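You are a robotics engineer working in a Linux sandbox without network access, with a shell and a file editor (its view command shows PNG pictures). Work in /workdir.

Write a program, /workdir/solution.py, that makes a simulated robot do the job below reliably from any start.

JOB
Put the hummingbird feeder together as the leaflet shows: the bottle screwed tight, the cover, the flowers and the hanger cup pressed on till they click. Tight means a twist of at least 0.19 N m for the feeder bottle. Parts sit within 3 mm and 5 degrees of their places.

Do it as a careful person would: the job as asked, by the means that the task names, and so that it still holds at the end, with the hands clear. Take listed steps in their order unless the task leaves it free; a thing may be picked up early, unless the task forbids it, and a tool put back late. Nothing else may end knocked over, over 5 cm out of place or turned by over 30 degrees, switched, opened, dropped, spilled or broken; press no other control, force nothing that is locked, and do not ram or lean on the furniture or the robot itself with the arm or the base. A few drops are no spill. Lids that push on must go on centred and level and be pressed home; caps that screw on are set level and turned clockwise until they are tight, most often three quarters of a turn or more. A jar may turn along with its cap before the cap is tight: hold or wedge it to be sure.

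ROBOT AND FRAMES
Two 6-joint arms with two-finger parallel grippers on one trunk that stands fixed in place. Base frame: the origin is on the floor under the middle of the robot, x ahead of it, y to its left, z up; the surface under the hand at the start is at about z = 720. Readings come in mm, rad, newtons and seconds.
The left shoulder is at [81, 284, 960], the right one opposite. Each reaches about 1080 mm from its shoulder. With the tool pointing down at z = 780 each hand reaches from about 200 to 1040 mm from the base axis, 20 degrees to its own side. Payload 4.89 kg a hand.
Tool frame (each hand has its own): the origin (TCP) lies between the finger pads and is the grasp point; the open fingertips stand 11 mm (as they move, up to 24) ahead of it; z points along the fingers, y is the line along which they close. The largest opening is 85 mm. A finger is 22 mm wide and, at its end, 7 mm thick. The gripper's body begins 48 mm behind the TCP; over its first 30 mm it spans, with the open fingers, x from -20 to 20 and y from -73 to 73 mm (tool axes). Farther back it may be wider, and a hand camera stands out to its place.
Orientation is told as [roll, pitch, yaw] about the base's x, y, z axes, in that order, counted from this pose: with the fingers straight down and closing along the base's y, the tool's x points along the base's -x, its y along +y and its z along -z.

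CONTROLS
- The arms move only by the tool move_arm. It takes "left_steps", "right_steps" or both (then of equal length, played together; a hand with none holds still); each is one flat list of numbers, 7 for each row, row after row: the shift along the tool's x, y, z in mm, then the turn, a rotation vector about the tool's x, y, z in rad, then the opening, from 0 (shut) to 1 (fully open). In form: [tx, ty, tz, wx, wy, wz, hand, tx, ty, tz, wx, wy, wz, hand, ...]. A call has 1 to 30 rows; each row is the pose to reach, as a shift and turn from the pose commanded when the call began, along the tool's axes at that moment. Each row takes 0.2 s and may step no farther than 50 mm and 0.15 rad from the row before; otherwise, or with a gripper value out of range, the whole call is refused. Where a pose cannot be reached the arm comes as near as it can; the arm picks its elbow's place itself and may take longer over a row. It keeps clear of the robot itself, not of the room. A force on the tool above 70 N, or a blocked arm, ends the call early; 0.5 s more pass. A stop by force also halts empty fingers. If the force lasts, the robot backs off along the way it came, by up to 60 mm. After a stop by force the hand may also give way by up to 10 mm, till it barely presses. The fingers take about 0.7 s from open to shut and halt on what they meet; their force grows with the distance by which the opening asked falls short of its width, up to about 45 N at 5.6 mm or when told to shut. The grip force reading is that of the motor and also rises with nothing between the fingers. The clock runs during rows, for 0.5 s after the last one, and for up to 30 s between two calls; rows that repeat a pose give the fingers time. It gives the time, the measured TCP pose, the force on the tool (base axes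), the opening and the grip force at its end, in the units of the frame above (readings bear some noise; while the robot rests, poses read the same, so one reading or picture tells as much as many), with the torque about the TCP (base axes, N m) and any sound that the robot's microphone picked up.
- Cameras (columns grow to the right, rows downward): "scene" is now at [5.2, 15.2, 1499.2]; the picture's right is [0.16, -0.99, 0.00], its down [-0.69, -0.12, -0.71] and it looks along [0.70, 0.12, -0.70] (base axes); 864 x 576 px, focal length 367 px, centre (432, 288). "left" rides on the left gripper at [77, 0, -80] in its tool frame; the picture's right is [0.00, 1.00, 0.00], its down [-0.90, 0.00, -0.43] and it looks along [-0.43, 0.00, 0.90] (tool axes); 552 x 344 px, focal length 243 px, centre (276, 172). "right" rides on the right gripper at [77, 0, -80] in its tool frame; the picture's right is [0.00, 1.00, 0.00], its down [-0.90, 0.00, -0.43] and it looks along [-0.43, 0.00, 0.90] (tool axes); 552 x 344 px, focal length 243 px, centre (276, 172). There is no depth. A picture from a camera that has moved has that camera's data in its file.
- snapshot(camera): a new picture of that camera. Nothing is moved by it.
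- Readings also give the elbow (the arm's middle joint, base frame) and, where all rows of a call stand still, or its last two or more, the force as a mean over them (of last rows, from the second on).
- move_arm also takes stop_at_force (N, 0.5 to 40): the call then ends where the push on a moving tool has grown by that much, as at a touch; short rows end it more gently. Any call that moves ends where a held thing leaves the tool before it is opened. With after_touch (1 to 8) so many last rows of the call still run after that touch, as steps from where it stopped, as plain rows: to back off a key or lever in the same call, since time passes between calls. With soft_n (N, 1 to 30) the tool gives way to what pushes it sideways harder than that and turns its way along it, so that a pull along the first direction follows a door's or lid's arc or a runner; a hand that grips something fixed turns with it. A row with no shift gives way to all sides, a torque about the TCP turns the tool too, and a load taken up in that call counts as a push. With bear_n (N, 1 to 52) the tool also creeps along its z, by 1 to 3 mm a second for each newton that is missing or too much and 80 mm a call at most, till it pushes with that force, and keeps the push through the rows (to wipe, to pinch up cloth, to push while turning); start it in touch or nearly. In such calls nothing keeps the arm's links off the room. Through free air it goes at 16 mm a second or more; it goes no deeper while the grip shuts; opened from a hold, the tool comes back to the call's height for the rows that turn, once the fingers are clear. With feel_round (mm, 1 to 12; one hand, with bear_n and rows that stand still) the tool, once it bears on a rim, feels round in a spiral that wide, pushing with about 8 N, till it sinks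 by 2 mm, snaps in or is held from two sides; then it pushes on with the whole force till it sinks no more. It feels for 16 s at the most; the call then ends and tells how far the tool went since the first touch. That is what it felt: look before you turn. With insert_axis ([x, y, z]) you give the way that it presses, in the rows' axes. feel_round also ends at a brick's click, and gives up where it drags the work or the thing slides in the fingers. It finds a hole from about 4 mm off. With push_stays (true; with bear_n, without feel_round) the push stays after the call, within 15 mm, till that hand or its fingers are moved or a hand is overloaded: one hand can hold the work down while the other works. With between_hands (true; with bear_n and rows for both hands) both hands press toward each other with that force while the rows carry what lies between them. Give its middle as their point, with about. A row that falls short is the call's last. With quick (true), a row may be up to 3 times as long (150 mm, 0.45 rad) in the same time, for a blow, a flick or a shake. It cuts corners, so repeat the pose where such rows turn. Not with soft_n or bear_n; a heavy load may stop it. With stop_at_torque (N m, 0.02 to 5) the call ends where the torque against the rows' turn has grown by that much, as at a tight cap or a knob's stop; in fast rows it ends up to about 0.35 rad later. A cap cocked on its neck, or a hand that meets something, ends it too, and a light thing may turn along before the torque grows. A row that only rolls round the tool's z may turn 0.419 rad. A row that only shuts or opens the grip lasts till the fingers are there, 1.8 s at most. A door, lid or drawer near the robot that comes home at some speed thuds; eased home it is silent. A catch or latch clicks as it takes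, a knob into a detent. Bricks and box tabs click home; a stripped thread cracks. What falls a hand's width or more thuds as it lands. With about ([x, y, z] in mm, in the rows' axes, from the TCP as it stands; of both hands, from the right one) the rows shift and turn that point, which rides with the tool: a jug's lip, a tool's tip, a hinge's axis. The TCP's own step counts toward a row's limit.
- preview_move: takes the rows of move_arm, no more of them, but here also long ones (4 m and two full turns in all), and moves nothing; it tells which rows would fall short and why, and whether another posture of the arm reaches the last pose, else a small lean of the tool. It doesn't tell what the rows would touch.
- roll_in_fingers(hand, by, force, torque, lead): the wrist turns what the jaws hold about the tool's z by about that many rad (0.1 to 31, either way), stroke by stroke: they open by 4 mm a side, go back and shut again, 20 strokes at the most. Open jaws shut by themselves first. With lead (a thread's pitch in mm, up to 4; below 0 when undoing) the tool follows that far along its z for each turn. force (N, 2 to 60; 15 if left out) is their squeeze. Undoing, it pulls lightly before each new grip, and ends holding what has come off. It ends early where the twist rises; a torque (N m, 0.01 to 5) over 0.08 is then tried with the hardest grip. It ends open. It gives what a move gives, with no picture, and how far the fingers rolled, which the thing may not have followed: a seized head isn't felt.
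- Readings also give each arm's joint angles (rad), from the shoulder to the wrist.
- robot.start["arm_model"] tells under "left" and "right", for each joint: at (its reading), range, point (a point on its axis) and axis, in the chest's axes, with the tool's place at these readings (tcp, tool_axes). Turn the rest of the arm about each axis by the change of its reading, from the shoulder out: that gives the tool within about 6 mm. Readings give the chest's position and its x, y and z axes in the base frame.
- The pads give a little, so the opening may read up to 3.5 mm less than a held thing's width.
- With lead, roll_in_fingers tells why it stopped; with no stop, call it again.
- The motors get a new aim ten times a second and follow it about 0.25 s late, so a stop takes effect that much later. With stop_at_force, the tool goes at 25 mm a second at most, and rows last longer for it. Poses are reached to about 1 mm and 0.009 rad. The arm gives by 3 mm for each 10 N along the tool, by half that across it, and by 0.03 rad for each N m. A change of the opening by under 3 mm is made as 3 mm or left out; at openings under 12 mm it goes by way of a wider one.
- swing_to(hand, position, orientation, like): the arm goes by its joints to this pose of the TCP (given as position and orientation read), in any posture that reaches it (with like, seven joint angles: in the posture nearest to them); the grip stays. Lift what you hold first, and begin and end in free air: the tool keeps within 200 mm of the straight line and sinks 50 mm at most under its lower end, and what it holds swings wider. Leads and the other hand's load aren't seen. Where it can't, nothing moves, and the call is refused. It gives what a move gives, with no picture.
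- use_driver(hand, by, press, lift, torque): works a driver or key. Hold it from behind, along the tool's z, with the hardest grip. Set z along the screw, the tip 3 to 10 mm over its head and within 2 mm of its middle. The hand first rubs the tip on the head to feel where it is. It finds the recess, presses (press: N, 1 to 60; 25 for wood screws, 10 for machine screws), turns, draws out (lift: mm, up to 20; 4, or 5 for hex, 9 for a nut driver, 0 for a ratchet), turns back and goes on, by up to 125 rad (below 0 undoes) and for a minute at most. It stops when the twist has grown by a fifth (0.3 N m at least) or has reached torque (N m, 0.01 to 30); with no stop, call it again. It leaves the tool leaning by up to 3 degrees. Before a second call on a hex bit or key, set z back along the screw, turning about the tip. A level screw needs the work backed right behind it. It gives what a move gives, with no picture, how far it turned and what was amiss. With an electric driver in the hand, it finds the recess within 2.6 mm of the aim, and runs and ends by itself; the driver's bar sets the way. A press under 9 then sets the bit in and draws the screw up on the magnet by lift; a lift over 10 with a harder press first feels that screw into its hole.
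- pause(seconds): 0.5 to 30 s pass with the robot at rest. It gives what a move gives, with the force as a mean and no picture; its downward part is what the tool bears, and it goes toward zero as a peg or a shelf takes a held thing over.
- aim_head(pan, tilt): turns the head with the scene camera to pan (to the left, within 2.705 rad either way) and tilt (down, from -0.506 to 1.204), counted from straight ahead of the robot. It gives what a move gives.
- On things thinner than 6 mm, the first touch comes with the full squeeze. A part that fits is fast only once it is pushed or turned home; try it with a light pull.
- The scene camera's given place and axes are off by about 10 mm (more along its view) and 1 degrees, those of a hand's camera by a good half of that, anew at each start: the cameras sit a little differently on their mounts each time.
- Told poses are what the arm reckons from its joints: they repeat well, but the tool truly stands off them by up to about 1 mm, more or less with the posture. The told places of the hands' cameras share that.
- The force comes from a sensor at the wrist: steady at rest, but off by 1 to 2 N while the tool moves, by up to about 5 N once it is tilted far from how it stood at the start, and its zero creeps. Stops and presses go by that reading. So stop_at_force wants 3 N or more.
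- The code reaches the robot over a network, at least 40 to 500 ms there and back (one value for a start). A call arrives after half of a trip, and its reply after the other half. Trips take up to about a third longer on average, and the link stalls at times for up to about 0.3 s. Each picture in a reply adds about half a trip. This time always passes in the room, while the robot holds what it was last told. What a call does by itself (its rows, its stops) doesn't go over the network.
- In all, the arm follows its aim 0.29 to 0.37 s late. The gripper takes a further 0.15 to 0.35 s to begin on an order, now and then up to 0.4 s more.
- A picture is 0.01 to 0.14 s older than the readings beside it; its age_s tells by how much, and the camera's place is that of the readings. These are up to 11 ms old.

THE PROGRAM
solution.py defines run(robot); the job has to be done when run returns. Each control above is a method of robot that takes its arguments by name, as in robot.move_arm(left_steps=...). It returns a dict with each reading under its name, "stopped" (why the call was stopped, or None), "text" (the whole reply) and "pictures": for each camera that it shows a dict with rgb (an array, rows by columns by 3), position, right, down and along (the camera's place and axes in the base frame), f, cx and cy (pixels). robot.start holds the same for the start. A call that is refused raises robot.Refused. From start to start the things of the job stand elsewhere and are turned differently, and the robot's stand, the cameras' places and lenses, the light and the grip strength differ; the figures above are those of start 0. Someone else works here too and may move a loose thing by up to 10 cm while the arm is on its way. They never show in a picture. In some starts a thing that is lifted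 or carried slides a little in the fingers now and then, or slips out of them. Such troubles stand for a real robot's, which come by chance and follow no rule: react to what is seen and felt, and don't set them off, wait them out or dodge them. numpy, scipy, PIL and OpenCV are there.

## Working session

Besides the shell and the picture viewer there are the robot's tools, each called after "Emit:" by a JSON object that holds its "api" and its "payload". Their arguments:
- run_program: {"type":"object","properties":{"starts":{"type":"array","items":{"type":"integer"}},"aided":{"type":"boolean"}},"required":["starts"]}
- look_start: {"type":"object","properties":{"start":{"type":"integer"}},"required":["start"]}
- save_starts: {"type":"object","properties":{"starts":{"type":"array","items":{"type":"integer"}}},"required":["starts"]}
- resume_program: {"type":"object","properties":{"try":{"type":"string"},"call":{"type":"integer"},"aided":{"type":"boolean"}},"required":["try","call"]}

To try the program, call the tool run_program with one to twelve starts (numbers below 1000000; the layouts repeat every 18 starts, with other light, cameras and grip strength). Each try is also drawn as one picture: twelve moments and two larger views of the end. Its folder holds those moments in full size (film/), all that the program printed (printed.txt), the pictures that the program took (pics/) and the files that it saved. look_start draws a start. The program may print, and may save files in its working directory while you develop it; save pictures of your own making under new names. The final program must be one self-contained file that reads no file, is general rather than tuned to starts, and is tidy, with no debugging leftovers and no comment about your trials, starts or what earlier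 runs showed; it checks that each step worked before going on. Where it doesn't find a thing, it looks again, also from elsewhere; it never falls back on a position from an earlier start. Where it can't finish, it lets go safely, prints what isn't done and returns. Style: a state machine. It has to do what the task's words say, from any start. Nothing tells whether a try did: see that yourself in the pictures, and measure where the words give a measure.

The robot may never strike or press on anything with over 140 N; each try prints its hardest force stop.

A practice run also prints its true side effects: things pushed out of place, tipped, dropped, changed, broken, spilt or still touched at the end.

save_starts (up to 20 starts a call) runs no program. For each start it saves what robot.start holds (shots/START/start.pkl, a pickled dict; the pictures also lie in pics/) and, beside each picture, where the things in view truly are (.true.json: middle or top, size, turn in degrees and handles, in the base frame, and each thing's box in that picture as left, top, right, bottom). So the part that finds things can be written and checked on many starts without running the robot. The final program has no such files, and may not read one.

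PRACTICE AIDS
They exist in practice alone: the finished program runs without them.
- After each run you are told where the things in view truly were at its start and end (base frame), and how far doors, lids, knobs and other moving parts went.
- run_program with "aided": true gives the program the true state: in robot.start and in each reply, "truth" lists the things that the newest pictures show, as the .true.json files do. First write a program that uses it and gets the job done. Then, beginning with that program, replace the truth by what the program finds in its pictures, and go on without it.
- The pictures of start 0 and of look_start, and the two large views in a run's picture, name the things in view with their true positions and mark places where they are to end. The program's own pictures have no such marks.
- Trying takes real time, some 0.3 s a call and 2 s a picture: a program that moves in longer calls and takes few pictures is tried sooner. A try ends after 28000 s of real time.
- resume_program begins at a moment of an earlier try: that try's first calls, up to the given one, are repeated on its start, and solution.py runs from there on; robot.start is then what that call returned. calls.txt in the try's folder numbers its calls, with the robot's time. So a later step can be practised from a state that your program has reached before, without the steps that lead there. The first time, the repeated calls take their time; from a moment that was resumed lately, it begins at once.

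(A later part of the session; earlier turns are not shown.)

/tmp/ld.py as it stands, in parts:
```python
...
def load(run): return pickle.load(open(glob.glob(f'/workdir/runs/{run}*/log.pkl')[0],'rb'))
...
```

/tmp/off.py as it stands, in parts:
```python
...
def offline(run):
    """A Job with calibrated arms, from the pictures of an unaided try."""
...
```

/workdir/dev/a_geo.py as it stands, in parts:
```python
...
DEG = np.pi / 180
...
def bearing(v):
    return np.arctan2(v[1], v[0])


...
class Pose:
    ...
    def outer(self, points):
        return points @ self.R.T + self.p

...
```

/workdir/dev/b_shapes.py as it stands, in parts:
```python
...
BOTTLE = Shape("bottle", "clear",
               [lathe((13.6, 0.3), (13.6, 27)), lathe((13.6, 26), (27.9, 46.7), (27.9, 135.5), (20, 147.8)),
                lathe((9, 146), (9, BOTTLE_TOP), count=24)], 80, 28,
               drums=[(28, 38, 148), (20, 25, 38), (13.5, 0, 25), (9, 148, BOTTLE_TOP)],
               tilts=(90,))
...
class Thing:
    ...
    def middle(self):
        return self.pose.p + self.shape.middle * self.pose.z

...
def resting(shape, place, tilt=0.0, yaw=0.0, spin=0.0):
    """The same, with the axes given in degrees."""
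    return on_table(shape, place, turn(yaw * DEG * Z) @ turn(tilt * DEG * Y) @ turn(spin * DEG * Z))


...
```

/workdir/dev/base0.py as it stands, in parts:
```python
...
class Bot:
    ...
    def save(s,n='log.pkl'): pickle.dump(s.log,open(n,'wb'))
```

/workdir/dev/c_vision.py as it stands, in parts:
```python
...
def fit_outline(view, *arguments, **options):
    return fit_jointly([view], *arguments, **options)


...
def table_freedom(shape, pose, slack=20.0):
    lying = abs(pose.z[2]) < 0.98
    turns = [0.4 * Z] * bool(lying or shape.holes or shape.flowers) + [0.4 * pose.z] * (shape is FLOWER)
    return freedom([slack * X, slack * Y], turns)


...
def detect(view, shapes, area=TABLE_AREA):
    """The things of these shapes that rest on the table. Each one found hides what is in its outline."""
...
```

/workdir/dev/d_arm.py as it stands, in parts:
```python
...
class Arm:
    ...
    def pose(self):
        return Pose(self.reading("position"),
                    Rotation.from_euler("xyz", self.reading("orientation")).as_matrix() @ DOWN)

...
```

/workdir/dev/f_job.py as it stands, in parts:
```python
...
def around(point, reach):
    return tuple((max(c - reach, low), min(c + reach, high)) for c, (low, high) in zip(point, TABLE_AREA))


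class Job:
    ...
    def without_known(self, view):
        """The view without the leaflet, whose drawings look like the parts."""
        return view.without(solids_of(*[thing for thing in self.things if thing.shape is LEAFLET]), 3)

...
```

View /tmp/ends.png

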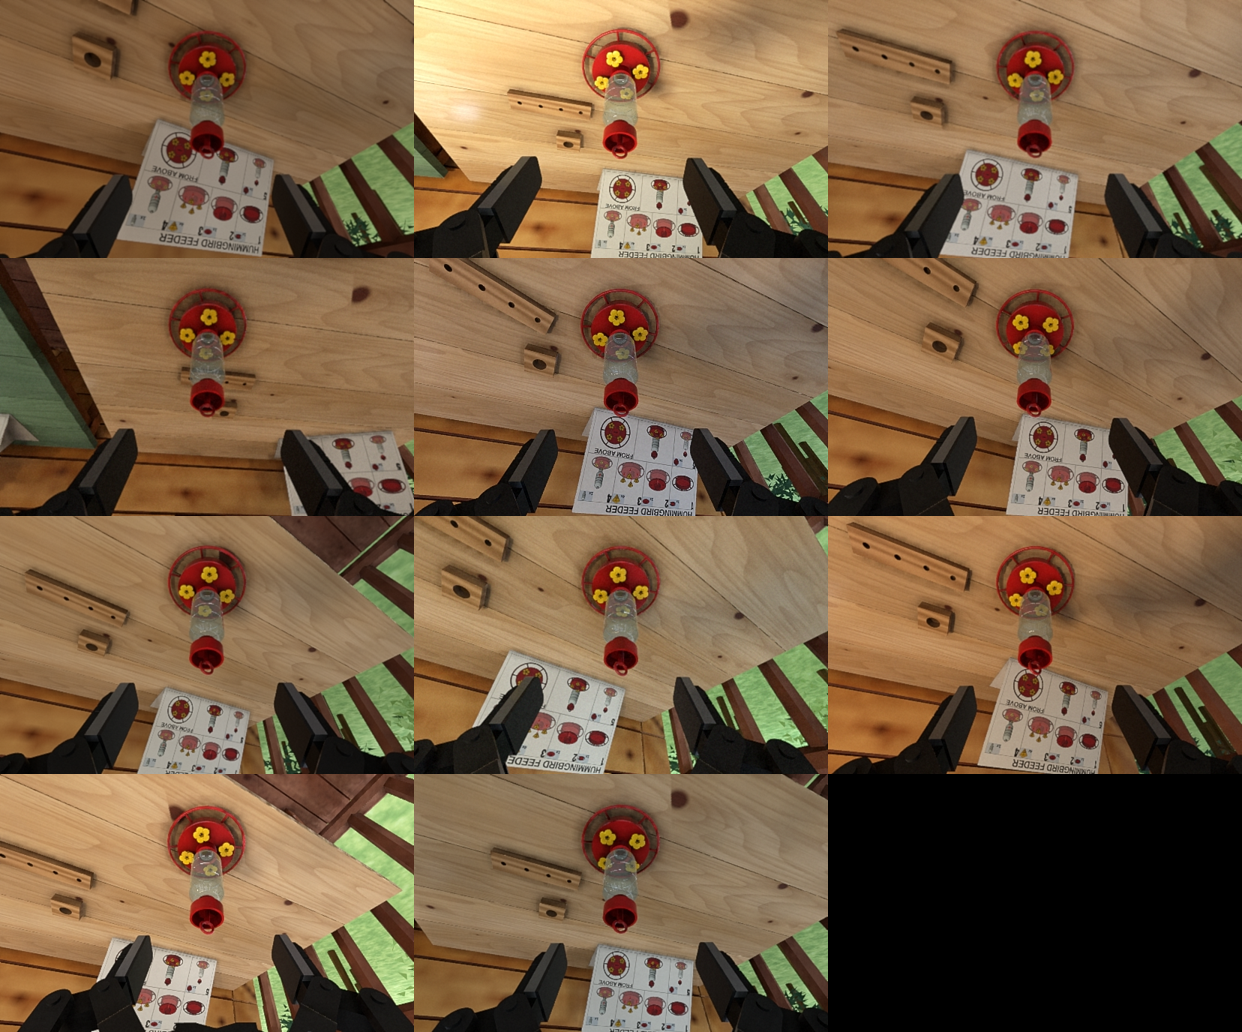

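Emit:
{"api": "run_program", "payload": {"starts": [7015,7016,7017,7018,7019,7020,7021,7022,7023,7024,7025,7026]}}

```text
start 7015: the program ran to its end; ended at 724 s after 312 calls; force stops 0; side effects: none; picture: runs/067_start7015/film.png
truly, at the start (base frame, mm): feeder dish middle [927.0, 114.0, 733.0], turned -169.0 degrees; feeder cover middle [713.0, 323.0, 736.0], turned 102.0 degrees; feeder flower middle [743.0, 76.0, 732.0], turned 13.0 degrees; feeder flower middle [968.0, -197.0, 732.0], turned 59.0 degrees; feeder flower middle [742.0, -117.0, 732.0], turned 74.0 degrees; feeder flower middle [789.0, -12.0, 732.0], turned 94.0 degrees; feeder bottle middle [731.0, -310.0, 748.0], turned -78.0 degrees; hanger cup middle [908.0, 309.0, 744.0], turned 32.0 degrees; flower block middle [665.0, -100.0, 729.0], turned -106.0 degrees
truly, at the end (base frame, mm): feeder dish middle [620.0, 138.0, 733.0], turned -180.0 degrees; feeder cover middle [620.0, 138.0, 756.0], turned 90.0 degrees; feeder flower middle [592.0, 167.0, 754.0], turned 3.0 degrees; feeder flower middle [650.0, 167.0, 754.0], turned 62.0 degrees; feeder flower middle [649.0, 109.0, 754.0], turned -130.0 degrees; feeder flower middle [591.0, 109.0, 754.0], turned 104.0 degrees; feeder bottle middle [620.0, 138.0, 831.0], turned -94.0 degrees; hanger cup middle [620.0, 138.0, 931.0], turned -90.0 degrees
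the cover is pressed home
the flower is pressed home
the flower is pressed home
the flower is pressed home
the flower is pressed home
the bottle is in the collar
the bottle took 3.0 turns and 0.34 N m; it stands -0.2 mm off its seat
the cup is pressed home
the feeder is put together

start 7016: the program ran to its end; ended at 669 s after 281 calls; force stops 0; side effects: none; picture: runs/067_start7016/film.png
truly, at the start (base frame, mm): feeder dish middle [783.0, 223.0, 733.0], turned 72.0 degrees; feeder cover middle [771.0, 580.0, 736.0], turned -19.0 degrees; feeder flower middle [727.0, 402.0, 732.0], turned -167.0 degrees; feeder flower middle [981.0, 43.0, 732.0], turned 61.0 degrees; feeder flower middle [818.0, -210.0, 732.0], turned 127.0 degrees; feeder flower middle [690.0, 29.0, 732.0], turned 78.0 degrees; feeder bottle middle [969.0, 400.0, 748.0], turned 18.0 degrees; hanger cup middle [863.0, 457.0, 744.0], turned 85.0 degrees; flower block middle [775.0, -15.0, 729.0], turned -90.0 degrees
truly, at the end (base frame, mm): feeder dish middle [643.0, 157.0, 733.0], turned 61.0 degrees; feeder cover middle [643.0, 157.0, 756.0], turned -29.0 degrees; feeder flower middle [683.0, 168.0, 754.0], turned -168.0 degrees; feeder flower middle [632.0, 197.0, 754.0], turned -178.0 degrees; feeder flower middle [654.0, 118.0, 754.0], turned -150.0 degrees; feeder flower middle [604.0, 146.0, 754.0], turned 89.0 degrees; feeder bottle middle [643.0, 157.0, 831.0], turned 88.0 degrees; hanger cup middle [643.0, 157.0, 931.0], turned -90.0 degrees
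the cover is pressed home
the flower is pressed home
the flower is pressed home
the flower is pressed home
the flower is pressed home
the bottle is in the collar
the bottle took 3.0 turns and 0.34 N m; it stands -0.4 mm off its seat
the cup is pressed home
the feeder is put together

start 7017: the program ran to its end; ended at 984 s after 376 calls; force stops 0; side effects: none; picture: runs/067_start7017/film.png
truly, at the start (base frame, mm): feeder dish middle [881.0, 47.0, 733.0], turned 101.0 degrees; feeder cover middle [889.0, 296.0, 736.0], turned 143.0 degrees; feeder flower middle [876.0, -302.0, 732.0], turned -132.0 degrees; feeder flower middle [560.0, -274.0, 732.0], turned -75.0 degrees; feeder flower middle [667.0, 0.0, 732.0], turned 170.0 degrees; feeder flower middle [760.0, -262.0, 732.0], turned -90.0 degrees; feeder bottle middle [871.0, -188.0, 748.0], turned 101.0 degrees; hanger cup middle [541.0, 284.0, 744.0], turned 95.0 degrees; flower block middle [725.0, -165.0, 729.0], turned -90.0 degrees; bottle block middle [860.0, -120.0, 732.0], turned -90.0 degrees
truly, at the end (base frame, mm): feeder dish middle [664.0, 136.0, 733.0], turned 101.0 degrees; feeder cover middle [664.0, 136.0, 756.0], turned 132.0 degrees; feeder flower middle [661.0, 95.0, 754.0], turned -81.0 degrees; feeder flower middle [623.0, 139.0, 754.0], turned -66.0 degrees; feeder flower middle [666.0, 177.0, 754.0], turned -141.0 degrees; feeder flower middle [705.0, 134.0, 754.0], turned -82.0 degrees; feeder bottle middle [664.0, 136.0, 831.0], turned -101.0 degrees; hanger cup middle [664.0, 136.0, 931.0], turned -99.0 degrees
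the cover is pressed home
the flower is pressed home
the flower is pressed home
lift: the flower has slipped out of the fingers
the flower is pressed home
the flower is pressed home
the bottle is in the collar
the bottle took 3.0 turns and 0.36 N m; it stands +0.8 mm off its seat
the cup is pressed home
the feeder is put together

start 7018: the program ran to its end; ended at 1122 s after 438 calls; force stops 0; side effects: none; picture: runs/067_start7018/film.png
truly, at the start (base frame, mm): feeder dish middle [704.0, 251.0, 733.0], turned 96.0 degrees; feeder cover middle [747.0, 497.0, 736.0], turned -91.0 degrees; feeder flower middle [802.0, 126.0, 732.0], turned -92.0 degrees; feeder flower middle [888.0, 182.0, 732.0], turned -15.0 degrees; feeder flower middle [660.0, -60.0, 732.0], turned 146.0 degrees; feeder flower middle [525.0, 154.0, 732.0], turned -144.0 degrees; feeder bottle middle [1017.0, 65.0, 748.0], turned 9.0 degrees; hanger cup middle [814.0, 612.0, 744.0], turned -13.0 degrees; flower block middle [725.0, -15.0, 729.0], turned -90.0 degrees
truly, at the end (base frame, mm): feeder dish middle [704.0, 250.0, 733.0], turned 96.0 degrees; feeder cover middle [704.0, 250.0, 756.0], turned -85.0 degrees; feeder flower middle [673.0, 276.0, 754.0], turned -96.0 degrees; feeder flower middle [730.0, 281.0, 754.0], turned 21.0 degrees; feeder flower middle [678.0, 218.0, 754.0], turned 180.0 degrees; feeder flower middle [735.0, 223.0, 754.0], turned -153.0 degrees; feeder bottle middle [1017.0, 65.0, 748.0], turned 9.0 degrees; hanger cup middle [814.0, 612.0, 744.0], turned -13.0 degrees
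the cover is pressed home
the flower is pressed home
the flower is pressed home
the flower is pressed home
the flower is pressed home
approach: the bottle does not show as it did
approach: the bottle does not show as it did
approach: the bottle does not show as it did
approach: the bottle does not show as it did
approach: the bottle does not show as it did
approach: the bottle does not show as it did
approach: the bottle does not show as it did
approach: the bottle does not show as it did
not done: the bottle is not screwed tight; the hanger cup is not on

start 7019: the program ran to its end; ended at 980 s after 394 calls; force stops 0; side effects: none; picture: runs/067_start7019/film.png
truly, at the start (base frame, mm): feeder dish middle [880.0, 195.0, 733.0], turned 92.0 degrees; feeder cover middle [751.0, 414.0, 736.0], turned -47.0 degrees; feeder flower middle [582.0, 51.0, 732.0], turned -157.0 degrees; feeder flower middle [730.0, 158.0, 732.0], turned 157.0 degrees; feeder flower middle [724.0, 30.0, 732.0], turned 168.0 degrees; feeder flower middle [815.0, 71.0, 732.0], turned -27.0 degrees; feeder bottle middle [991.0, 15.0, 748.0], turned 5.0 degrees; hanger cup middle [766.0, 575.0, 744.0], turned -49.0 degrees; flower block middle [775.0, -65.0, 729.0], turned -90.0 degrees
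truly, at the end (base frame, mm): feeder dish middle [620.0, -100.0, 733.0], turned 77.0 degrees; feeder cover middle [620.0, -100.0, 756.0], turned -43.0 degrees; feeder flower middle [579.0, -101.0, 754.0], turned -154.0 degrees; feeder flower middle [661.0, -99.0, 754.0], turned 161.0 degrees; feeder flower middle [619.0, -59.0, 754.0], turned 101.0 degrees; feeder flower middle [621.0, -141.0, 754.0], turned -85.0 degrees; feeder bottle middle [620.0, -100.0, 831.0], turned 82.0 degrees; hanger cup middle [620.0, -100.0, 931.0], turned 90.0 degrees
mount: the cover has slipped out of the fingers
lift: the cover has slipped out of the fingers
the cover is pressed home
the flower is pressed home
the flower is pressed home
the flower is pressed home
the flower is pressed home
the bottle is in the collar
the bottle took 3.0 turns and 0.35 N m; it stands -1.1 mm off its seat
the cup is pressed home
the feeder is put together

start 7020: the program ran to its end; ended at 725 s after 270 calls; force stops 0; side effects: none; picture: runs/067_start7020/film.png
truly, at the start (base frame, mm): feeder dish middle [889.0, 127.0, 733.0], turned -84.0 degrees; feeder cover middle [624.0, 499.0, 736.0], turned 126.0 degrees; feeder flower middle [762.0, 29.0, 732.0], turned 82.0 degrees; feeder flower middle [931.0, -176.0, 732.0], turned 179.0 degrees; feeder flower middle [880.0, -151.0, 732.0], turned -11.0 degrees; feeder flower middle [672.0, -232.0, 732.0], turned 130.0 degrees; feeder bottle middle [685.0, 131.0, 748.0], turned -125.0 degrees; hanger cup middle [800.0, 313.0, 744.0], turned -146.0 degrees; flower block middle [725.0, -115.0, 729.0], turned -90.0 degrees; bottle block middle [860.0, -70.0, 732.0], turned -90.0 degrees
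truly, at the end (base frame, mm): feeder dish middle [581.0, 15.0, 733.0], turned -103.0 degrees; feeder cover middle [581.0, 15.0, 756.0], turned 107.0 degrees; feeder flower middle [544.0, 34.0, 754.0], turned 72.0 degrees; feeder flower middle [562.0, -21.0, 754.0], turned -126.0 degrees; feeder flower middle [600.0, 51.0, 754.0], turned 18.0 degrees; feeder flower middle [617.0, -4.0, 754.0], turned 118.0 degrees; feeder bottle middle [581.0, 15.0, 831.0], turned 82.0 degrees; hanger cup middle [581.0, 15.0, 931.0], turned 90.0 degrees
the cover is pressed home
the flower is pressed home
the flower is pressed home
the flower is pressed home
the flower is pressed home
the bottle is in the collar
the bottle took 3.0 turns and 0.35 N m; it stands +0.5 mm off its seat
the cup is pressed home
the feeder is put together

start 7021: the program ran to its end; ended at 650 s after 269 calls; force stops 0; side effects: none; picture: runs/067_start7021/film.png
truly, at the start (base frame, mm): feeder dish middle [723.0, 312.0, 733.0], turned -47.0 degrees; feeder cover middle [956.0, 282.0, 736.0], turned 78.0 degrees; feeder flower middle [657.0, 18.0, 732.0], turned 119.0 degrees; feeder flower middle [852.0, -332.0, 732.0], turned 161.0 degrees; feeder flower middle [703.0, -181.0, 732.0], turned 139.0 degrees; feeder flower middle [926.0, -310.0, 732.0], turned -144.0 degrees; feeder bottle middle [957.0, 37.0, 748.0], turned -23.0 degrees; hanger cup middle [891.0, 513.0, 744.0], turned 153.0 degrees; flower block middle [825.0, -165.0, 729.0], turned -90.0 degrees; bottle block middle [960.0, -120.0, 732.0], turned -90.0 degrees
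truly, at the end (base frame, mm): feeder dish middle [659.0, 158.0, 733.0], turned -60.0 degrees; feeder cover middle [659.0, 158.0, 756.0], turned 59.0 degrees; feeder flower middle [699.0, 168.0, 754.0], turned 150.0 degrees; feeder flower middle [670.0, 118.0, 754.0], turned -123.0 degrees; feeder flower middle [620.0, 148.0, 754.0], turned 150.0 degrees; feeder flower middle [649.0, 198.0, 754.0], turned -64.0 degrees; feeder bottle middle [659.0, 158.0, 831.0], turned -96.0 degrees; hanger cup middle [659.0, 158.0, 931.0], turned 90.0 degrees
the cover is pressed home
the flower is pressed home
the flower is pressed home
the flower is pressed home
the flower is pressed home
the bottle is in the collar
the bottle took 3.0 turns and 0.34 N m; it stands +0.0 mm off its seat
the cup is pressed home
the feeder is put together

start 7022: the program ran to its end; ended at 723 s after 291 calls; force stops 0; side effects: none; picture: runs/067_start7022/film.png
truly, at the start (base frame, mm): feeder dish middle [791.0, 122.0, 733.0], turned -118.0 degrees; feeder cover middle [582.0, 233.0, 736.0], turned 150.0 degrees; feeder flower middle [627.0, 14.0, 732.0], turned -56.0 degrees; feeder flower middle [912.0, -231.0, 732.0], turned -18.0 degrees; feeder flower middle [763.0, -250.0, 732.0], turned -86.0 degrees; feeder flower middle [613.0, -238.0, 732.0], turned -41.0 degrees; feeder bottle middle [833.0, -338.0, 748.0], turned 65.0 degrees; hanger cup middle [796.0, 435.0, 744.0], turned -42.0 degrees; flower block middle [675.0, -165.0, 729.0], turned -90.0 degrees; bottle block middle [810.0, -120.0, 732.0], turned -90.0 degrees; leaflet middle [1039.0, 242.0, 853.0], turned -93.0 degrees
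truly, at the end (base frame, mm): feeder dish middle [740.0, 102.0, 733.0], turned -141.0 degrees; feeder cover middle [740.0, 102.0, 756.0], turned 159.0 degrees; feeder flower middle [723.0, 139.0, 754.0], turned -70.0 degrees; feeder flower middle [777.0, 119.0, 754.0], turned 9.0 degrees; feeder flower middle [757.0, 65.0, 754.0], turned -127.0 degrees; feeder flower middle [703.0, 85.0, 754.0], turned -39.0 degrees; feeder bottle middle [740.0, 102.0, 831.0], turned 82.0 degrees; hanger cup middle [740.0, 102.0, 931.0], turned 90.0 degrees
the cover is pressed home
the flower is pressed home
the flower is pressed home
the flower is pressed home
the flower is pressed home
the bottle is in the collar
the bottle took 3.0 turns and 0.35 N m; it stands +1.3 mm off its seat
the cup is pressed home
the feeder is put together

start 7023: the program ran to its end; ended at 1192 s after 518 calls; force stops 0; side effects: none; picture: runs/067_start7023/film.png
truly, at the start (base frame, mm): feeder dish middle [822.0, 170.0, 733.0], turned 30.0 degrees; feeder cover middle [627.0, 278.0, 736.0], turned 4.0 degrees; feeder flower middle [905.0, -144.0, 732.0], turned 136.0 degrees; feeder flower middle [896.0, -1.0, 732.0], turned -67.0 degrees; feeder flower middle [677.0, 16.0, 732.0], turned 159.0 degrees; feeder flower middle [841.0, -229.0, 732.0], turned 47.0 degrees; feeder bottle middle [744.0, -81.0, 748.0], turned 1.0 degrees; hanger cup middle [647.0, 158.0, 744.0], turned 165.0 degrees; flower block middle [675.0, -115.0, 729.0], turned -90.0 degrees; bottle block middle [810.0, -70.0, 732.0], turned -90.0 degrees
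truly, at the end (base frame, mm): feeder dish middle [539.0, 74.0, 733.0], turned 35.0 degrees; feeder cover middle [539.0, 74.0, 756.0], turned 5.0 degrees; feeder flower middle [566.0, 105.0, 754.0], turned 145.0 degrees; feeder flower middle [508.0, 100.0, 754.0], turned -55.0 degrees; feeder flower middle [570.0, 47.0, 754.0], turned 178.0 degrees; feeder flower middle [512.0, 43.0, 754.0], turned 54.0 degrees; feeder bottle middle [539.0, 74.0, 831.0], turned -118.0 degrees; hanger cup middle [539.0, 74.0, 931.0], turned -153.0 degrees
the cover is pressed home
the flower is pressed home
the flower is pressed home
the flower is pressed home
the flower is pressed home
the bottle is in the collar
the bottle took 3.0 turns and 0.35 N m; it stands +1.6 mm off its seat
mount: the cup has slipped out of the fingers
lift: the cup has slipped out of the fingers
approach: the cup does not show as it did
approach: the cup does not show as it did
the cup is pressed home
the feeder is put together

start 7024: the program ran to its end; ended at 798 s after 308 calls; force stops 0; side effects: none; picture: runs/067_start7024/film.png
truly, at the start (base frame, mm): feeder dish middle [775.0, 21.0, 733.0], turned -109.0 degrees; feeder cover middle [911.0, 243.0, 736.0], turned 166.0 degrees; feeder flower middle [1030.0, -130.0, 732.0], turned -121.0 degrees; feeder flower middle [650.0, -157.0, 732.0], turned -179.0 degrees; feeder flower middle [934.0, -173.0, 732.0], turned -112.0 degrees; feeder flower middle [665.0, -294.0, 732.0], turned 77.0 degrees; feeder bottle middle [918.0, -307.0, 748.0], turned 142.0 degrees; hanger cup middle [678.0, 334.0, 744.0], turned -18.0 degrees; flower block middle [725.0, -215.0, 729.0], turned -90.0 degrees
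truly, at the end (base frame, mm): feeder dish middle [663.0, 57.0, 733.0], turned -82.0 degrees; feeder cover middle [663.0, 57.0, 756.0], turned 158.0 degrees; feeder flower middle [679.0, 19.0, 754.0], turned -22.0 degrees; feeder flower middle [701.0, 73.0, 754.0], turned 175.0 degrees; feeder flower middle [625.0, 41.0, 754.0], turned -96.0 degrees; feeder flower middle [647.0, 95.0, 754.0], turned -26.0 degrees; feeder bottle middle [663.0, 57.0, 831.0], turned -96.0 degrees; hanger cup middle [663.0, 57.0, 931.0], turned 90.0 degrees
the cover is pressed home
the flower is pressed home
the flower is pressed home
the flower is pressed home
the flower is pressed home
the bottle is in the collar
the bottle took 3.0 turns and 0.36 N m; it stands +1.0 mm off its seat
the cup is pressed home
the feeder is put together

start 7025: the program ran to its end; ended at 1341 s after 542 calls; force stops 0; side effects: none; picture: runs/067_start7025/film.png
truly, at the start (base frame, mm): feeder dish middle [803.0, 206.0, 733.0], turned -91.0 degrees; feeder cover middle [669.0, 433.0, 736.0], turned -47.0 degrees; feeder flower middle [624.0, 202.0, 732.0], turned 90.0 degrees; feeder flower middle [984.0, 120.0, 732.0], turned -40.0 degrees; feeder flower middle [638.0, 73.0, 732.0], turned 48.0 degrees; feeder flower middle [670.0, 135.0, 732.0], turned -133.0 degrees; feeder bottle middle [847.0, -151.0, 748.0], turned -164.0 degrees; hanger cup middle [854.0, 394.0, 744.0], turned 95.0 degrees; flower block middle [725.0, -15.0, 729.0], turned -90.0 degrees; bottle block middle [860.0, 30.0, 732.0], turned -90.0 degrees
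truly, at the end (base frame, mm): feeder dish middle [581.0, -60.0, 733.0], turned -103.0 degrees; feeder cover middle [581.0, -60.0, 756.0], turned -74.0 degrees; feeder flower middle [561.0, -96.0, 754.0], turned 82.0 degrees; feeder flower middle [600.0, -24.0, 754.0], turned -3.0 degrees; feeder flower middle [545.0, -40.0, 754.0], turned 46.0 degrees; feeder flower middle [616.0, -80.0, 754.0], turned -155.0 degrees; feeder bottle middle [581.0, -60.0, 831.0], turned -97.0 degrees; hanger cup middle [581.0, -60.0, 931.0], turned 85.0 degrees
the cover is pressed home
lift: the flower has slipped out of the fingers
the flower is pressed home
the flower is pressed home
mount: the flower has slipped out of the fingers
mount: the flower has slipped out of the fingers
mount: the flower has slipped out of the fingers
the flower is pressed home
lay_down: the flower has slipped out of the fingers
the flower is pressed home
the bottle is in the collar
the bottle took 3.0 turns and 0.34 N m; it stands +1.5 mm off its seat
the cup is pressed home
the feeder is put together

start 7026: the program ran to its end; ended at 703 s after 303 calls; force stops 0; side effects: none; picture: runs/067_start7026/film.png
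truly, at the start (base frame, mm): feeder dish middle [615.0, 234.0, 733.0], turned 123.0 degrees; feeder cover middle [840.0, 360.0, 736.0], turned 81.0 degrees; feeder flower middle [890.0, 86.0, 732.0], turned -163.0 degrees; feeder flower middle [795.0, -217.0, 732.0], turned 119.0 degrees; feeder flower middle [882.0, 143.0, 732.0], turned 129.0 degrees; feeder flower middle [650.0, -118.0, 732.0], turned -126.0 degrees; feeder bottle middle [943.0, -50.0, 748.0], turned 53.0 degrees; hanger cup middle [797.0, 185.0, 744.0], turned 109.0 degrees; flower block middle [676.0, -154.0, 729.0], turned -107.0 degrees; bottle block middle [810.0, -70.0, 732.0], turned -90.0 degrees
truly, at the end (base frame, mm): feeder dish middle [660.0, 79.0, 733.0], turned 102.0 degrees; feeder cover middle [660.0, 79.0, 756.0], turned 71.0 degrees; feeder flower middle [679.0, 43.0, 754.0], turned 179.0 degrees; feeder flower middle [624.0, 61.0, 754.0], turned 121.0 degrees; feeder flower middle [642.0, 116.0, 754.0], turned 47.0 degrees; feeder flower middle [697.0, 98.0, 754.0], turned -91.0 degrees; feeder bottle middle [660.0, 79.0, 831.0], turned 88.0 degrees; hanger cup middle [660.0, 79.0, 931.0], turned 91.0 degrees
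the cover is pressed home
the flower is pressed home
the flower is pressed home
the flower is pressed home
the flower is pressed home
the bottle is in the collar
the bottle took 3.0 turns and 0.34 N m; it stands +0.9 mm off its seat
the cup is pressed home
the feeder is put together
```

```bash
cd /workdir; cat /tmp/pp.py /tmp/off.py; python3 - <<'EOF'
import json,glob
for f in sorted(glob.glob('/workdir/runs/067_start7018/pics/*.json'))[40:72]:
    d=json.load(open(f)); print(f.split('/')[-1][:-5],[round(x) for x in d['position']],[round(x,2) for x in d['along']],end=' | ')
EOF
```

```text
import sys,glob
from PIL import Image,ImageDraw
run=sys.argv[1]; ns=eval(sys.argv[2]); cols=int(sys.argv[3]) if len(sys.argv)>3 else 3
ims=[Image.open(glob.glob(f'/workdir/runs/{run}/pics/{n:03d}_*.png')[0]).convert('RGB').resize((552,344)) for n in ns]
o=Image.new('RGB',(552*cols,344*((len(ims)+cols-1)//cols)))
for k,(i,n) in enumerate(zip(ims,ns)):
    ImageDraw.Draw(i).text((4,4),str(n),fill=(0,255,255)); o.paste(i,(552*(k%cols),344*(k//cols)))
o.save('/tmp/o.png')
exec(open('/tmp/ld.py').read())
import json,os
from PIL import Image
class Rb:
    Refused=KeyError
def offline(run):
    """A Job with calibrated arms, from the pictures of an unaided try."""
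    n=run.split('start')[1]; rb=Rb(); rb.start=pickle.load(open(f'/workdir/shots/{n}/start.pkl','rb')); job=Job(rb)
    F=sorted(glob.glob(f'/workdir/runs/{run}/pics/*.png')); job.told={a.name:a.mount for a in job.arms}
    def pic(k):
        f=[f for f in F if int(os.path.basename(f).split('_')[0])==k][0]
        j=json.load(open(f[:-4]+'.json')); p={a:(np.array(v) if isinstance(v,list) else v) for a,v in j.items()}; p['rgb']=np.array(Image.open(f).convert('RGB'))
        return f.split('_')[-1][:-4],p
    def shot(k,gap=85.):
        h,p=pic(k); return p,told(p)@job.told[h].inverse(),gap
    nums=[(int(os.path.basename(f).split('_')[0]),f.split('_')[-1][:-4]) for f in F]
    sc=pic([k for k,h in nums if h=='scene' and k][0])[1]
    job.things=[t for t in detect(View(sc,told(sc)),[LEAFLET])]
    for a in job.arms:
        job.read_survey(a,[shot(k) for k in [k for k,h in nums if h==a.name and k][:5]],[DISH]+list(LOOSE))
    def view(k,gap=85.):
        a=job.arms[pic(k)[0]=='right']; s=shot(k,gap); return a.view(*s),s[1]
    job.viewof,job.shot,job.nums=view,shot,nums
    return job
152_left [791, 182, 901] [0.58, -0.0, -0.81] | 156_left [797, 182, 824] [0.58, 0.0, -0.81] | 161_left [790, 182, 901] [0.58, 0.0, -0.81] | 162_left [790, 182, 901] [0.58, 0.0, -0.81] | 164_left [656, 230, 880] [0.48, 0.34, -0.81] | 166_left [658, 229, 868] [0.46, 0.34, -0.82] | 175_left [958, 98, 936] [0.32, 0.15, -0.93] | 177_left [808, 142, 1028] [0.67, -0.25, -0.7] | 183_scene [5, 9, 1497] [0.69, 0.07, -0.72] | 186_left [564, 420, 1143] [0.43, 0.0, -0.9] | 188_left [794, 421, 1144] [0.43, -0.0, -0.9] | 190_left [852, 351, 1144] [-0.02, -0.43, -0.9] | 194_left [834, 123, 1144] [-0.35, 0.24, -0.9] | 196_left [745, 121, 1144] [0.18, 0.39, -0.9] | 201_right [571, -272, 1146] [0.41, 0.12, -0.9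] | 203_right [798, -265, 1147] [0.43, 0.09, -0.9] | 205_right [761, -133, 1146] [0.31, 0.31, -0.9] | 208_right [816, 74, 1146] [-0.3, -0.31, -0.9] | 210_right [724, 45, 1146] [0.26, -0.34, -0.9] | 214_left [857, 123, 1030] [0.61, -0.23, -0.76] | 216_left [804, 29, 996] [0.76, 0.13, -0.64] | 218_left [879, 230, 995] [0.5, -0.59, -0.64] | 221_left [957, 97, 935] [0.33, 0.15, -0.93] | 223_left [808, 143, 1028] [0.67, -0.25, -0.7] | 228_scene [5, 9, 1497] [0.69, 0.07, -0.72] | 231_left [579, 421, 1143] [0.43, -0.0, -0.91] | 233_left [809, 421, 1144] [0.43, -0.0, -0.9] | 235_left [867, 351, 1144] [-0.02, -0.43, -0.9] | 239_left [850, 125, 1144] [-0.36, 0.24, -0.9] | 241_left [761, 119, 1143] [0.18, 0.39, -0.9] | 245_right [586, -271, 1146] [0.41, 0.12, -0.9] | 247_right [743, -279, 1119] [0.57, 0.12, -0.81] | 
```

Emit:
{"api": "save_starts", "payload": {"starts": [7018]}}

```text
shots/7018: start.pkl, pics/000_scene.true.json, pics/000_right.true.json, pics/000_left.true.json
```

```bash
cd /workdir && python3 /tmp/pp.py 067_start7018 "[175,177,214,216]" 2; sed -n 1,135p dev/c_vision.py
```

```text
# -------------------------------------------------------------------------------------- vision

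TINT_LEVEL = {"red": 0.6, "yellow": 0.42, "clear": 0.22, "white": 0.3}
LEAST_STEP = {"red": 0.25, "yellow": 0.2, "clear": 0.1, "white": 0.15, "dark": 0.12, "hole": 0.2, "black": 0.3}
EDGE_NOISE = 0.35


def sample(image, pixels):
    flat = pixels.reshape(1, -1, 2).astype(np.float32)
    pieces = [cv2.remap(image, flat[:, k:k + 30000], None, cv2.INTER_LINEAR,
                        borderMode=cv2.BORDER_REPLICATE)[0] for k in range(0, flat.shape[1], 30000)]
    return np.concatenate(pieces).reshape(pixels.shape[:-1] + image.shape[2:])


def paint(canvas, pixels, value=1):
    hull = cv2.convexHull(np.clip(pixels, -9000, 9000).astype(np.float32))
    cv2.fillConvexPoly(canvas, np.round(hull * 16).astype(np.int32), value, shift=4)


class View:
    """A picture with its camera's pose, and colour maps measured against the table's wood."""

    def __init__(self, picture, camera, wood=None):
        self.rgb = picture["rgb"].astype(np.float32)
        self.camera, self.focal = camera, picture["f"]
        self.centre = np.array([picture["cx"], picture["cy"]]) - 0.5
        self.size = np.array(self.rgb.shape[1::-1])
        self.hidden = np.zeros(self.rgb.shape[:2], np.float32)
        r, g, b = np.log(cv2.GaussianBlur(self.rgb, (0, 0), 0.7) + 8).transpose(2, 0, 1)
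        if wood is None:
            pixels = self.project(corners(np.arange(500, 1000, 10), np.arange(-350, 600, 10), [TABLE]))
            pixels = pixels[self.shows(pixels)]
            wood = [np.median(sample(channel, pixels)) for channel in (r - g, b - g, g)]
        self.wood = wood
        warm, blue, bright = r - g - wood[0], b - g - wood[1], g - wood[2]
        grey = np.minimum(blue - warm, 0.6)
        self.maps = {"red": np.minimum(warm, 1.3),
                     "yellow": np.minimum(-blue - 1.5 * np.maximum(warm, 0), 1.0),
                     "clear": grey + np.minimum(bright + 0.6, 0),
                     "white": grey + np.minimum(bright + 0.5, 0),
                     "black": grey - 0.5 * bright,
                     "dark": -r,
                     "hole": -np.log(np.maximum(np.exp(r) - np.exp(g), 0) + 25)}

    def project(self, points):
        own = self.camera.inner(points)
        return self.centre + self.focal * own[..., :2] / np.maximum(own[..., 2:], 5.0)

    def scale_at(self, point):
        """Pixels to the millimetre."""
        return self.focal / max(self.camera.inner(point)[2], 20.0)

    def rays(self, pixels):
        flat = (pixels - self.centre) / self.focal
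        return np.concatenate([flat, np.ones(flat.shape[:-1] + (1,))], axis=-1)

    def point_at(self, pixel, z):
        ray = self.camera.R @ self.rays(pixel)
        return self.camera.p + ray * (z - self.camera.p[2]) / min(ray[2], -0.05)

    def shows(self, pixels, border=3):
        inside = np.all((pixels > border) & (pixels < self.size - 1 - border), axis=-1)
        return inside & (sample(self.hidden, pixels) < 0.5)

    def without(self, solids, margin=2):
        """The same view, blind wherever these solids appear."""
        cover = np.zeros_like(self.hidden)
        for solid in solids:
            ahead = solid[self.camera.inner(solid)[:, 2] > 10]
            if len(ahead) > 2:
                paint(cover, self.project(ahead))
        grown = cv2.dilate(cover, cv2.getStructuringElement(cv2.MORPH_ELLIPSE, (2 * margin + 1,) * 2))
        view = object.__new__(View)
        view.__dict__ = dict(self.__dict__, hidden=np.maximum(self.hidden, grown))
        return view

    def mask(self, tint):
        return np.clip((self.maps[tint] / TINT_LEVEL[tint] - 1) * 2 + 0.5, 0, 1) * (1 - self.hidden)


def solids_of(*things):
    return [thing.pose.outer(solid) for thing in things for solid in thing.shape.solids]


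def outline(view, solids, pose):
    """Points (own axes) on the outline of a union of convex solids, and their normals in the picture."""
    hulls = []
    for solid in solids:
        pixels = view.project(pose.outer(solid))
        order = cv2.convexHull(pixels.astype(np.float32), returnPoints=False)[:, 0]
        sides = np.roll(pixels[order], -1, axis=0) - pixels[order]
        hulls.append((solid[order], pixels[order], length(sides), unit(sides[:, ::-1] * (1, -1))))
    points, normals = [], []
    for hull in hulls:
        corner, _, lengths, normal = hull
        along = np.concatenate([[0], np.cumsum(lengths)])
        steps = np.linspace(0, along[-1], int(np.clip(along[-1] / 2.5, 16, 160)), endpoint=False)
        k = np.minimum(np.searchsorted(along, steps, "right") - 1, len(corner) - 1)
        share = (steps - along[k]) / (lengths[k] + 1e-9)
        own = corner[k] + share[:, None] * (np.roll(corner, -1, axis=0)[k] - corner[k])
        pixels, free = view.project(pose.outer(own)), np.ones(len(k), bool)
        for other in hulls:
            if other is not hull:
                free &= (pixels @ other[3].T - np.sum(other[1] * other[3], axis=1)).max(axis=1) > 0.7
        points.append(own[free])
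        normals.append(normal[k][free])
    return np.vstack(points), np.vstack(normals)


def find_edges(view, tint, pixels, normals, reach):
    """Where, along each normal, the tint falls off; nan where it doesn't."""
    offsets = np.arange(-reach - 3, reach + 3.1, 0.5)
    profile = sample(view.maps[tint], pixels[:, None] + offsets[:, None] * normals[:, None])
    total = np.concatenate([np.zeros((len(pixels), 1)), np.cumsum(profile, axis=1)], axis=1)
    mean = (total[:, 5:] - total[:, :-5]) / 5
    fall = mean[:, :-6] - mean[:, 6:]
    offsets = offsets[5:-5]
    best = np.argmax(np.minimum(fall, 4 * LEAST_STEP[tint] + 0.2 * fall)
                     * (1 - 0.4 * (offsets / (reach + 1)) ** 2), axis=1)
    found = fall[np.arange(len(best)), best] > LEAST_STEP[tint]
    edge, near = offsets[best], np.linspace(-2.5, 2.5, 11)
    for _ in range(2):
        colours = sample(view.rgb, pixels[:, None] + (edge[:, None] + near)[..., None] * normals[:, None])
        outer = colours[:, -2:].mean(axis=1, keepdims=True)
        contrast = colours[:, :2].mean(axis=1, keepdims=True) - outer
        inside = np.sum((colours - outer) * contrast, axis=2) / (np.sum(contrast ** 2, axis=2) + 1e-6)
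        edge = edge + 5.5 * (np.clip(inside, 0, 1).mean(axis=1) - 0.5)
    return np.where(found & view.shows(pixels + edge[:, None] * normals), edge, np.nan)


def freedom(shifts=(), turns=()):
    """Ways in which a pose may be wrong, each a vector as long as its likely error."""
    return np.array([[*v, 0, 0, 0] for v in shifts] + [[0, 0, 0, *v] for v in turns], float).T
```

View /tmp/o.png

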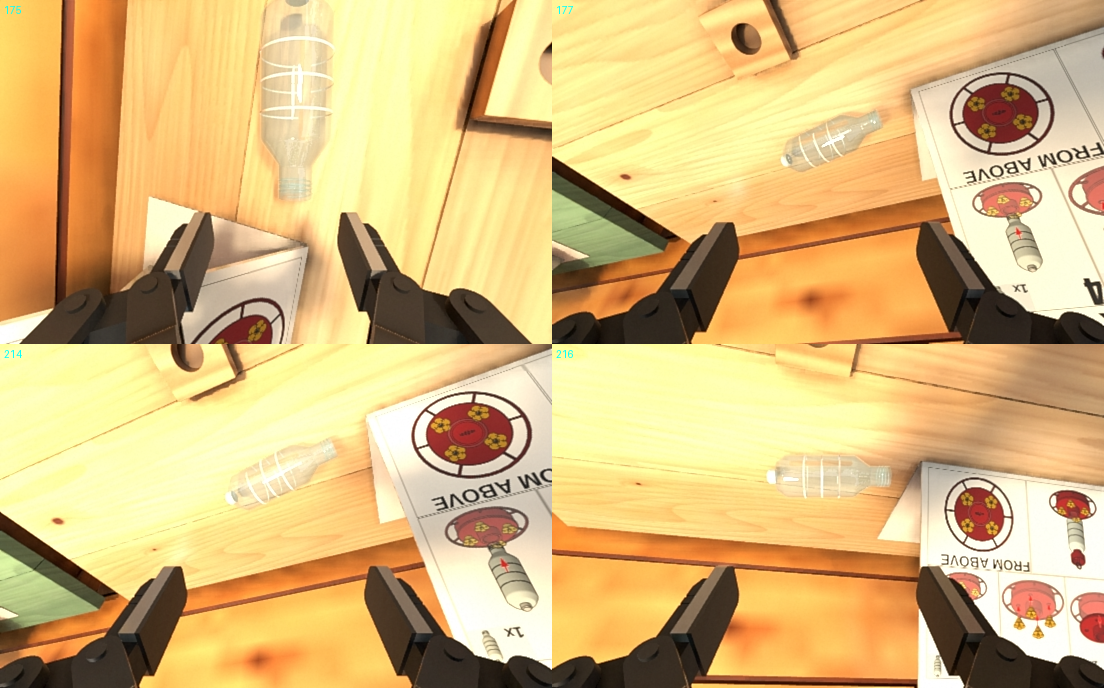

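```bash
cd /workdir && sed -n 136,250p dev/c_vision.py; cat > /tmp/b1.py <<'EOF'
exec(open('/tmp/off.py').read())
job=offline('067_start7018')
out=[]
for k,gap in ((175,71),(177,85),(214,85),(216,85)):
    v,tool=job.viewof(k,gap); v=job.without_known(v)
    if k==175: print('wood',np.round(v.wood,2))
    best=max((fit_outline(v,BOTTLE,p,table_freedom(BOTTLE,p,5),(8,3,2)) for p in [resting(BOTTLE,np.array([1017,65,0.]),90,y) for y in (-81,99)]),key=lambda f:f.support)
    print(k,round(best.support,2),round(best.seen,2),best.pose.outer(80*Z).round(1),round(bearing(best.pose.z)/DEG),[(t.shape.name,round(t.score,2),t.middle.round()) for t in detect(v,[BOTTLE],around(np.array([1017,65,748.]),130))])
    out.append(np.clip(v.maps['clear']*400+80,0,255).astype('u1'))
    if k==175: print(v.rgb[100,245:275:3].astype(int).tolist(),v.rgb[140,310:345:3].astype(int).tolist())
Image.fromarray(np.vstack([np.hstack(out[:2]),np.hstack(out[2:])])).save('/tmp/o.png')
EOF
python3 /tmp/b1.py
```

```text
@dataclass
class Fit:
    pose: Pose
    support: float      # share of the visible outline that lies on an edge
    seen: float         # share of the outline that is visible
    surprise: float     # how far the pose moved, in likely errors


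class Edges:
    """Points on a shape's outline in a view, each with the edge of the picture that it should lie on."""

    def __init__(self, view, shape, pose, reach, details):
        curves = [] if shape.tint == "dark" else [(shape.tint, shape.solids)]
        curves += [(shape.tint, [ring]) for ring in shape.rings if view.scale_at(pose.p) > 0.7]
        curves += [("hole" if shape.tint == "red" else "dark", [rim]) for rim in shape.holes if details]
        curves += [("yellow", solids_of(Thing(FLOWER, flower))) for flower in shape.flowers if details]
        self.view, self.whole, rows = view, 0, [np.zeros((0, 6))]
        for tint, solids in curves:
            own, normals = outline(view, solids, pose)
            pixels = view.project(pose.outer(own))
            self.whole += len(own)
            shown = view.shows(pixels)
            if shown.any():
                own, normals, pixels = own[shown], normals[shown], pixels[shown]
                targets = np.sum(pixels * normals, axis=1) + find_edges(view, tint, pixels, normals, reach)
                rows.append(np.column_stack([own, normals, targets]))
        rows = np.vstack(rows)
        self.visible, rows = len(rows), rows[np.isfinite(rows[:, 5])]
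        self.points, self.normals, self.targets = rows[:, :3], rows[:, 3:5], rows[:, 5]

    def misses(self, pose):
        return np.sum(self.view.project(pose.outer(self.points)) * self.normals, axis=1) - self.targets

    def slopes(self, pose, pivot):
        """How the misses change with a shift, and with a turn about the pivot."""
        world, camera = pose.outer(self.points), self.view.camera
        own = camera.inner(world)
        slope = np.column_stack([self.normals, -np.sum(self.normals * own[:, :2], axis=1) / own[:, 2]])
        slope = slope * self.view.focal / own[:, 2:] @ camera.R.T
        return np.hstack([slope, np.cross(world - pivot, slope)])


def fit_jointly(views, shape, pose, ways, reaches=(6, 3, 2, 2), details=False):
    """Moves a pose in the given ways till the shape's outline lies on edges of the pictures."""
    start, pivot, amounts = pose, pose.p + shape.middle * pose.z, np.zeros(ways.shape[1])
    for reach in reaches:
        edges = [Edges(view, shape, pose, reach, details) for view in views]
        visible = sum(each.visible for each in edges)
        seen = visible / max(sum(each.whole for each in edges), 1)
        edges = [each for each in edges if len(each.points) >= 6]
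        if not edges:
            return Fit(start, 0.0, seen, 0.0)
        for softness in (reach / 2, reach / 3, reach / 4):
            misses = np.concatenate([each.misses(pose) for each in edges])
            jacobian = np.vstack([each.slopes(pose, pose.p + shape.middle * pose.z) for each in edges]) @ ways
            weight = min(1.0, 40 * len(edges) / len(misses)) / EDGE_NOISE ** 2 / (1 + (misses / softness) ** 2)
            amounts -= np.linalg.solve(jacobian.T * weight @ jacobian + np.eye(len(amounts)),
                                       jacobian.T @ (weight * misses) + amounts)
            turns = [turn(vector) for vector in (ways[3:] * amounts).T if vector.any()]
            pose = start.turned(reduce(np.matmul, turns, np.eye(3)), pivot).shifted(ways[:3] @ amounts)
    support = sum(np.exp(-(each.misses(pose) / 1.2) ** 2).sum() for each in edges) / visible
    return Fit(pose, support, seen, length(amounts))


def fit_outline(view, *arguments, **options):
    return fit_jointly([view], *arguments, **options)


def overlaps(view, shape, poses, slack):
    """For each pose: how well its silhouette covers a patch of the tint, at the best shift near by."""
    middle = poses[0].p + shape.middle * poses[0].z
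    centre, scale = view.project(middle), view.scale_at(middle)
    zoom = 9.0 / (shape.radius * scale)
    extent = max(np.abs(view.project(pose.outer(solid)) - centre).max()
                 for pose in poses for solid in shape.solids)
    half, play = int(min(extent * zoom, 70)) + 5, int(slack * scale * zoom)
    to_window = np.hstack([zoom * np.eye(2), (half + play - zoom * centre)[:, None]])
    mask, known = (cv2.warpAffine(cv2.GaussianBlur(image, (0, 0), max(0.4 / zoom, 0.3)), to_window,
                                  (2 * (half + play) + 1,) * 2)
                   for image in (view.mask(shape.tint), 1 - view.hidden))
    results = []
    for pose in poses:
        fine = np.zeros((4 * (2 * half + 1),) * 2, np.float32)
        for solid in shape.solids:
            paint(fine, ((view.project(pose.outer(solid)) - centre) * zoom + half) * 4 + 1.5)
        body = cv2.resize(fine, (2 * half + 1,) * 2, interpolation=cv2.INTER_AREA)
        around = cv2.dilate(body, cv2.getStructuringElement(cv2.MORPH_ELLIPSE, (9, 9))) - body
        common, stray, area = (cv2.matchTemplate(image, kernel, cv2.TM_CCORR)
                               for image, kernel in ((mask, body), (mask, around), (known, body)))
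        share = common / (np.maximum(area, 0.75 * body.sum()) + stray + 1e-6)
        row, column = np.unravel_index(np.argmax(share), share.shape)
        own = pose.p + shape.middle * pose.z
        moved = view.point_at(view.project(own) + (np.array([column, row]) - play) / zoom, own[2])
        results.append((float(share[row, column]), pose.shifted(moved - own)))
    return results


def top_view(view, image, z, step, area):
    """An image as seen from straight above on the plane at this height, and its pixels' places."""
    xs, ys = (np.arange(low, high, step) for low, high in area)
    places = np.stack([*np.meshgrid(xs, ys, indexing="ij"), np.full((len(xs), len(ys)), z)], axis=-1)
    pixels = view.project(places)
    return sample(image, pixels), view.shows(pixels, 0), places


def peaks(response, least, spacing, most):
    """Indices of the highest local maxima."""
    highest = cv2.dilate(response, np.ones((spacing, spacing)))
    found = np.argwhere((response == highest) & (response > least))
    chosen = []
    for index in found[np.argsort(-response[tuple(found.T)])]:
        if all(np.abs(index - other).max() > spacing / 2 for other in chosen):
            chosen.append(tuple(index))
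        if len(chosen) == most:
            break
wood [ 0.03 -0.38  5.54]
175 0.3 0.83 [1016.7   64.7  748. ] -81 []
[[254, 220, 132], [253, 224, 133], [252, 206, 121], [255, 229, 144], [255, 221, 138], [255, 206, 136], [220, 185, 134], [222, 194, 146], [226, 199, 152], [227, 201, 155]] [[251, 231, 185], [235, 213, 167], [235, 211, 165], [235, 212, 164], [245, 220, 168], [255, 233, 172], [254, 241, 170], [254, 253, 178], [253, 253, 168], [254, 254, 175], [255, 255, 181], [255, 255, 185]]
177 0.6 1.0 [1017.7   64.2  748. ] -81 []
214 0.33 1.0 [1016.3   65.   748. ] -80 []
216 0.66 1.0 [1018.2   65.2  748. ] -80 []
```

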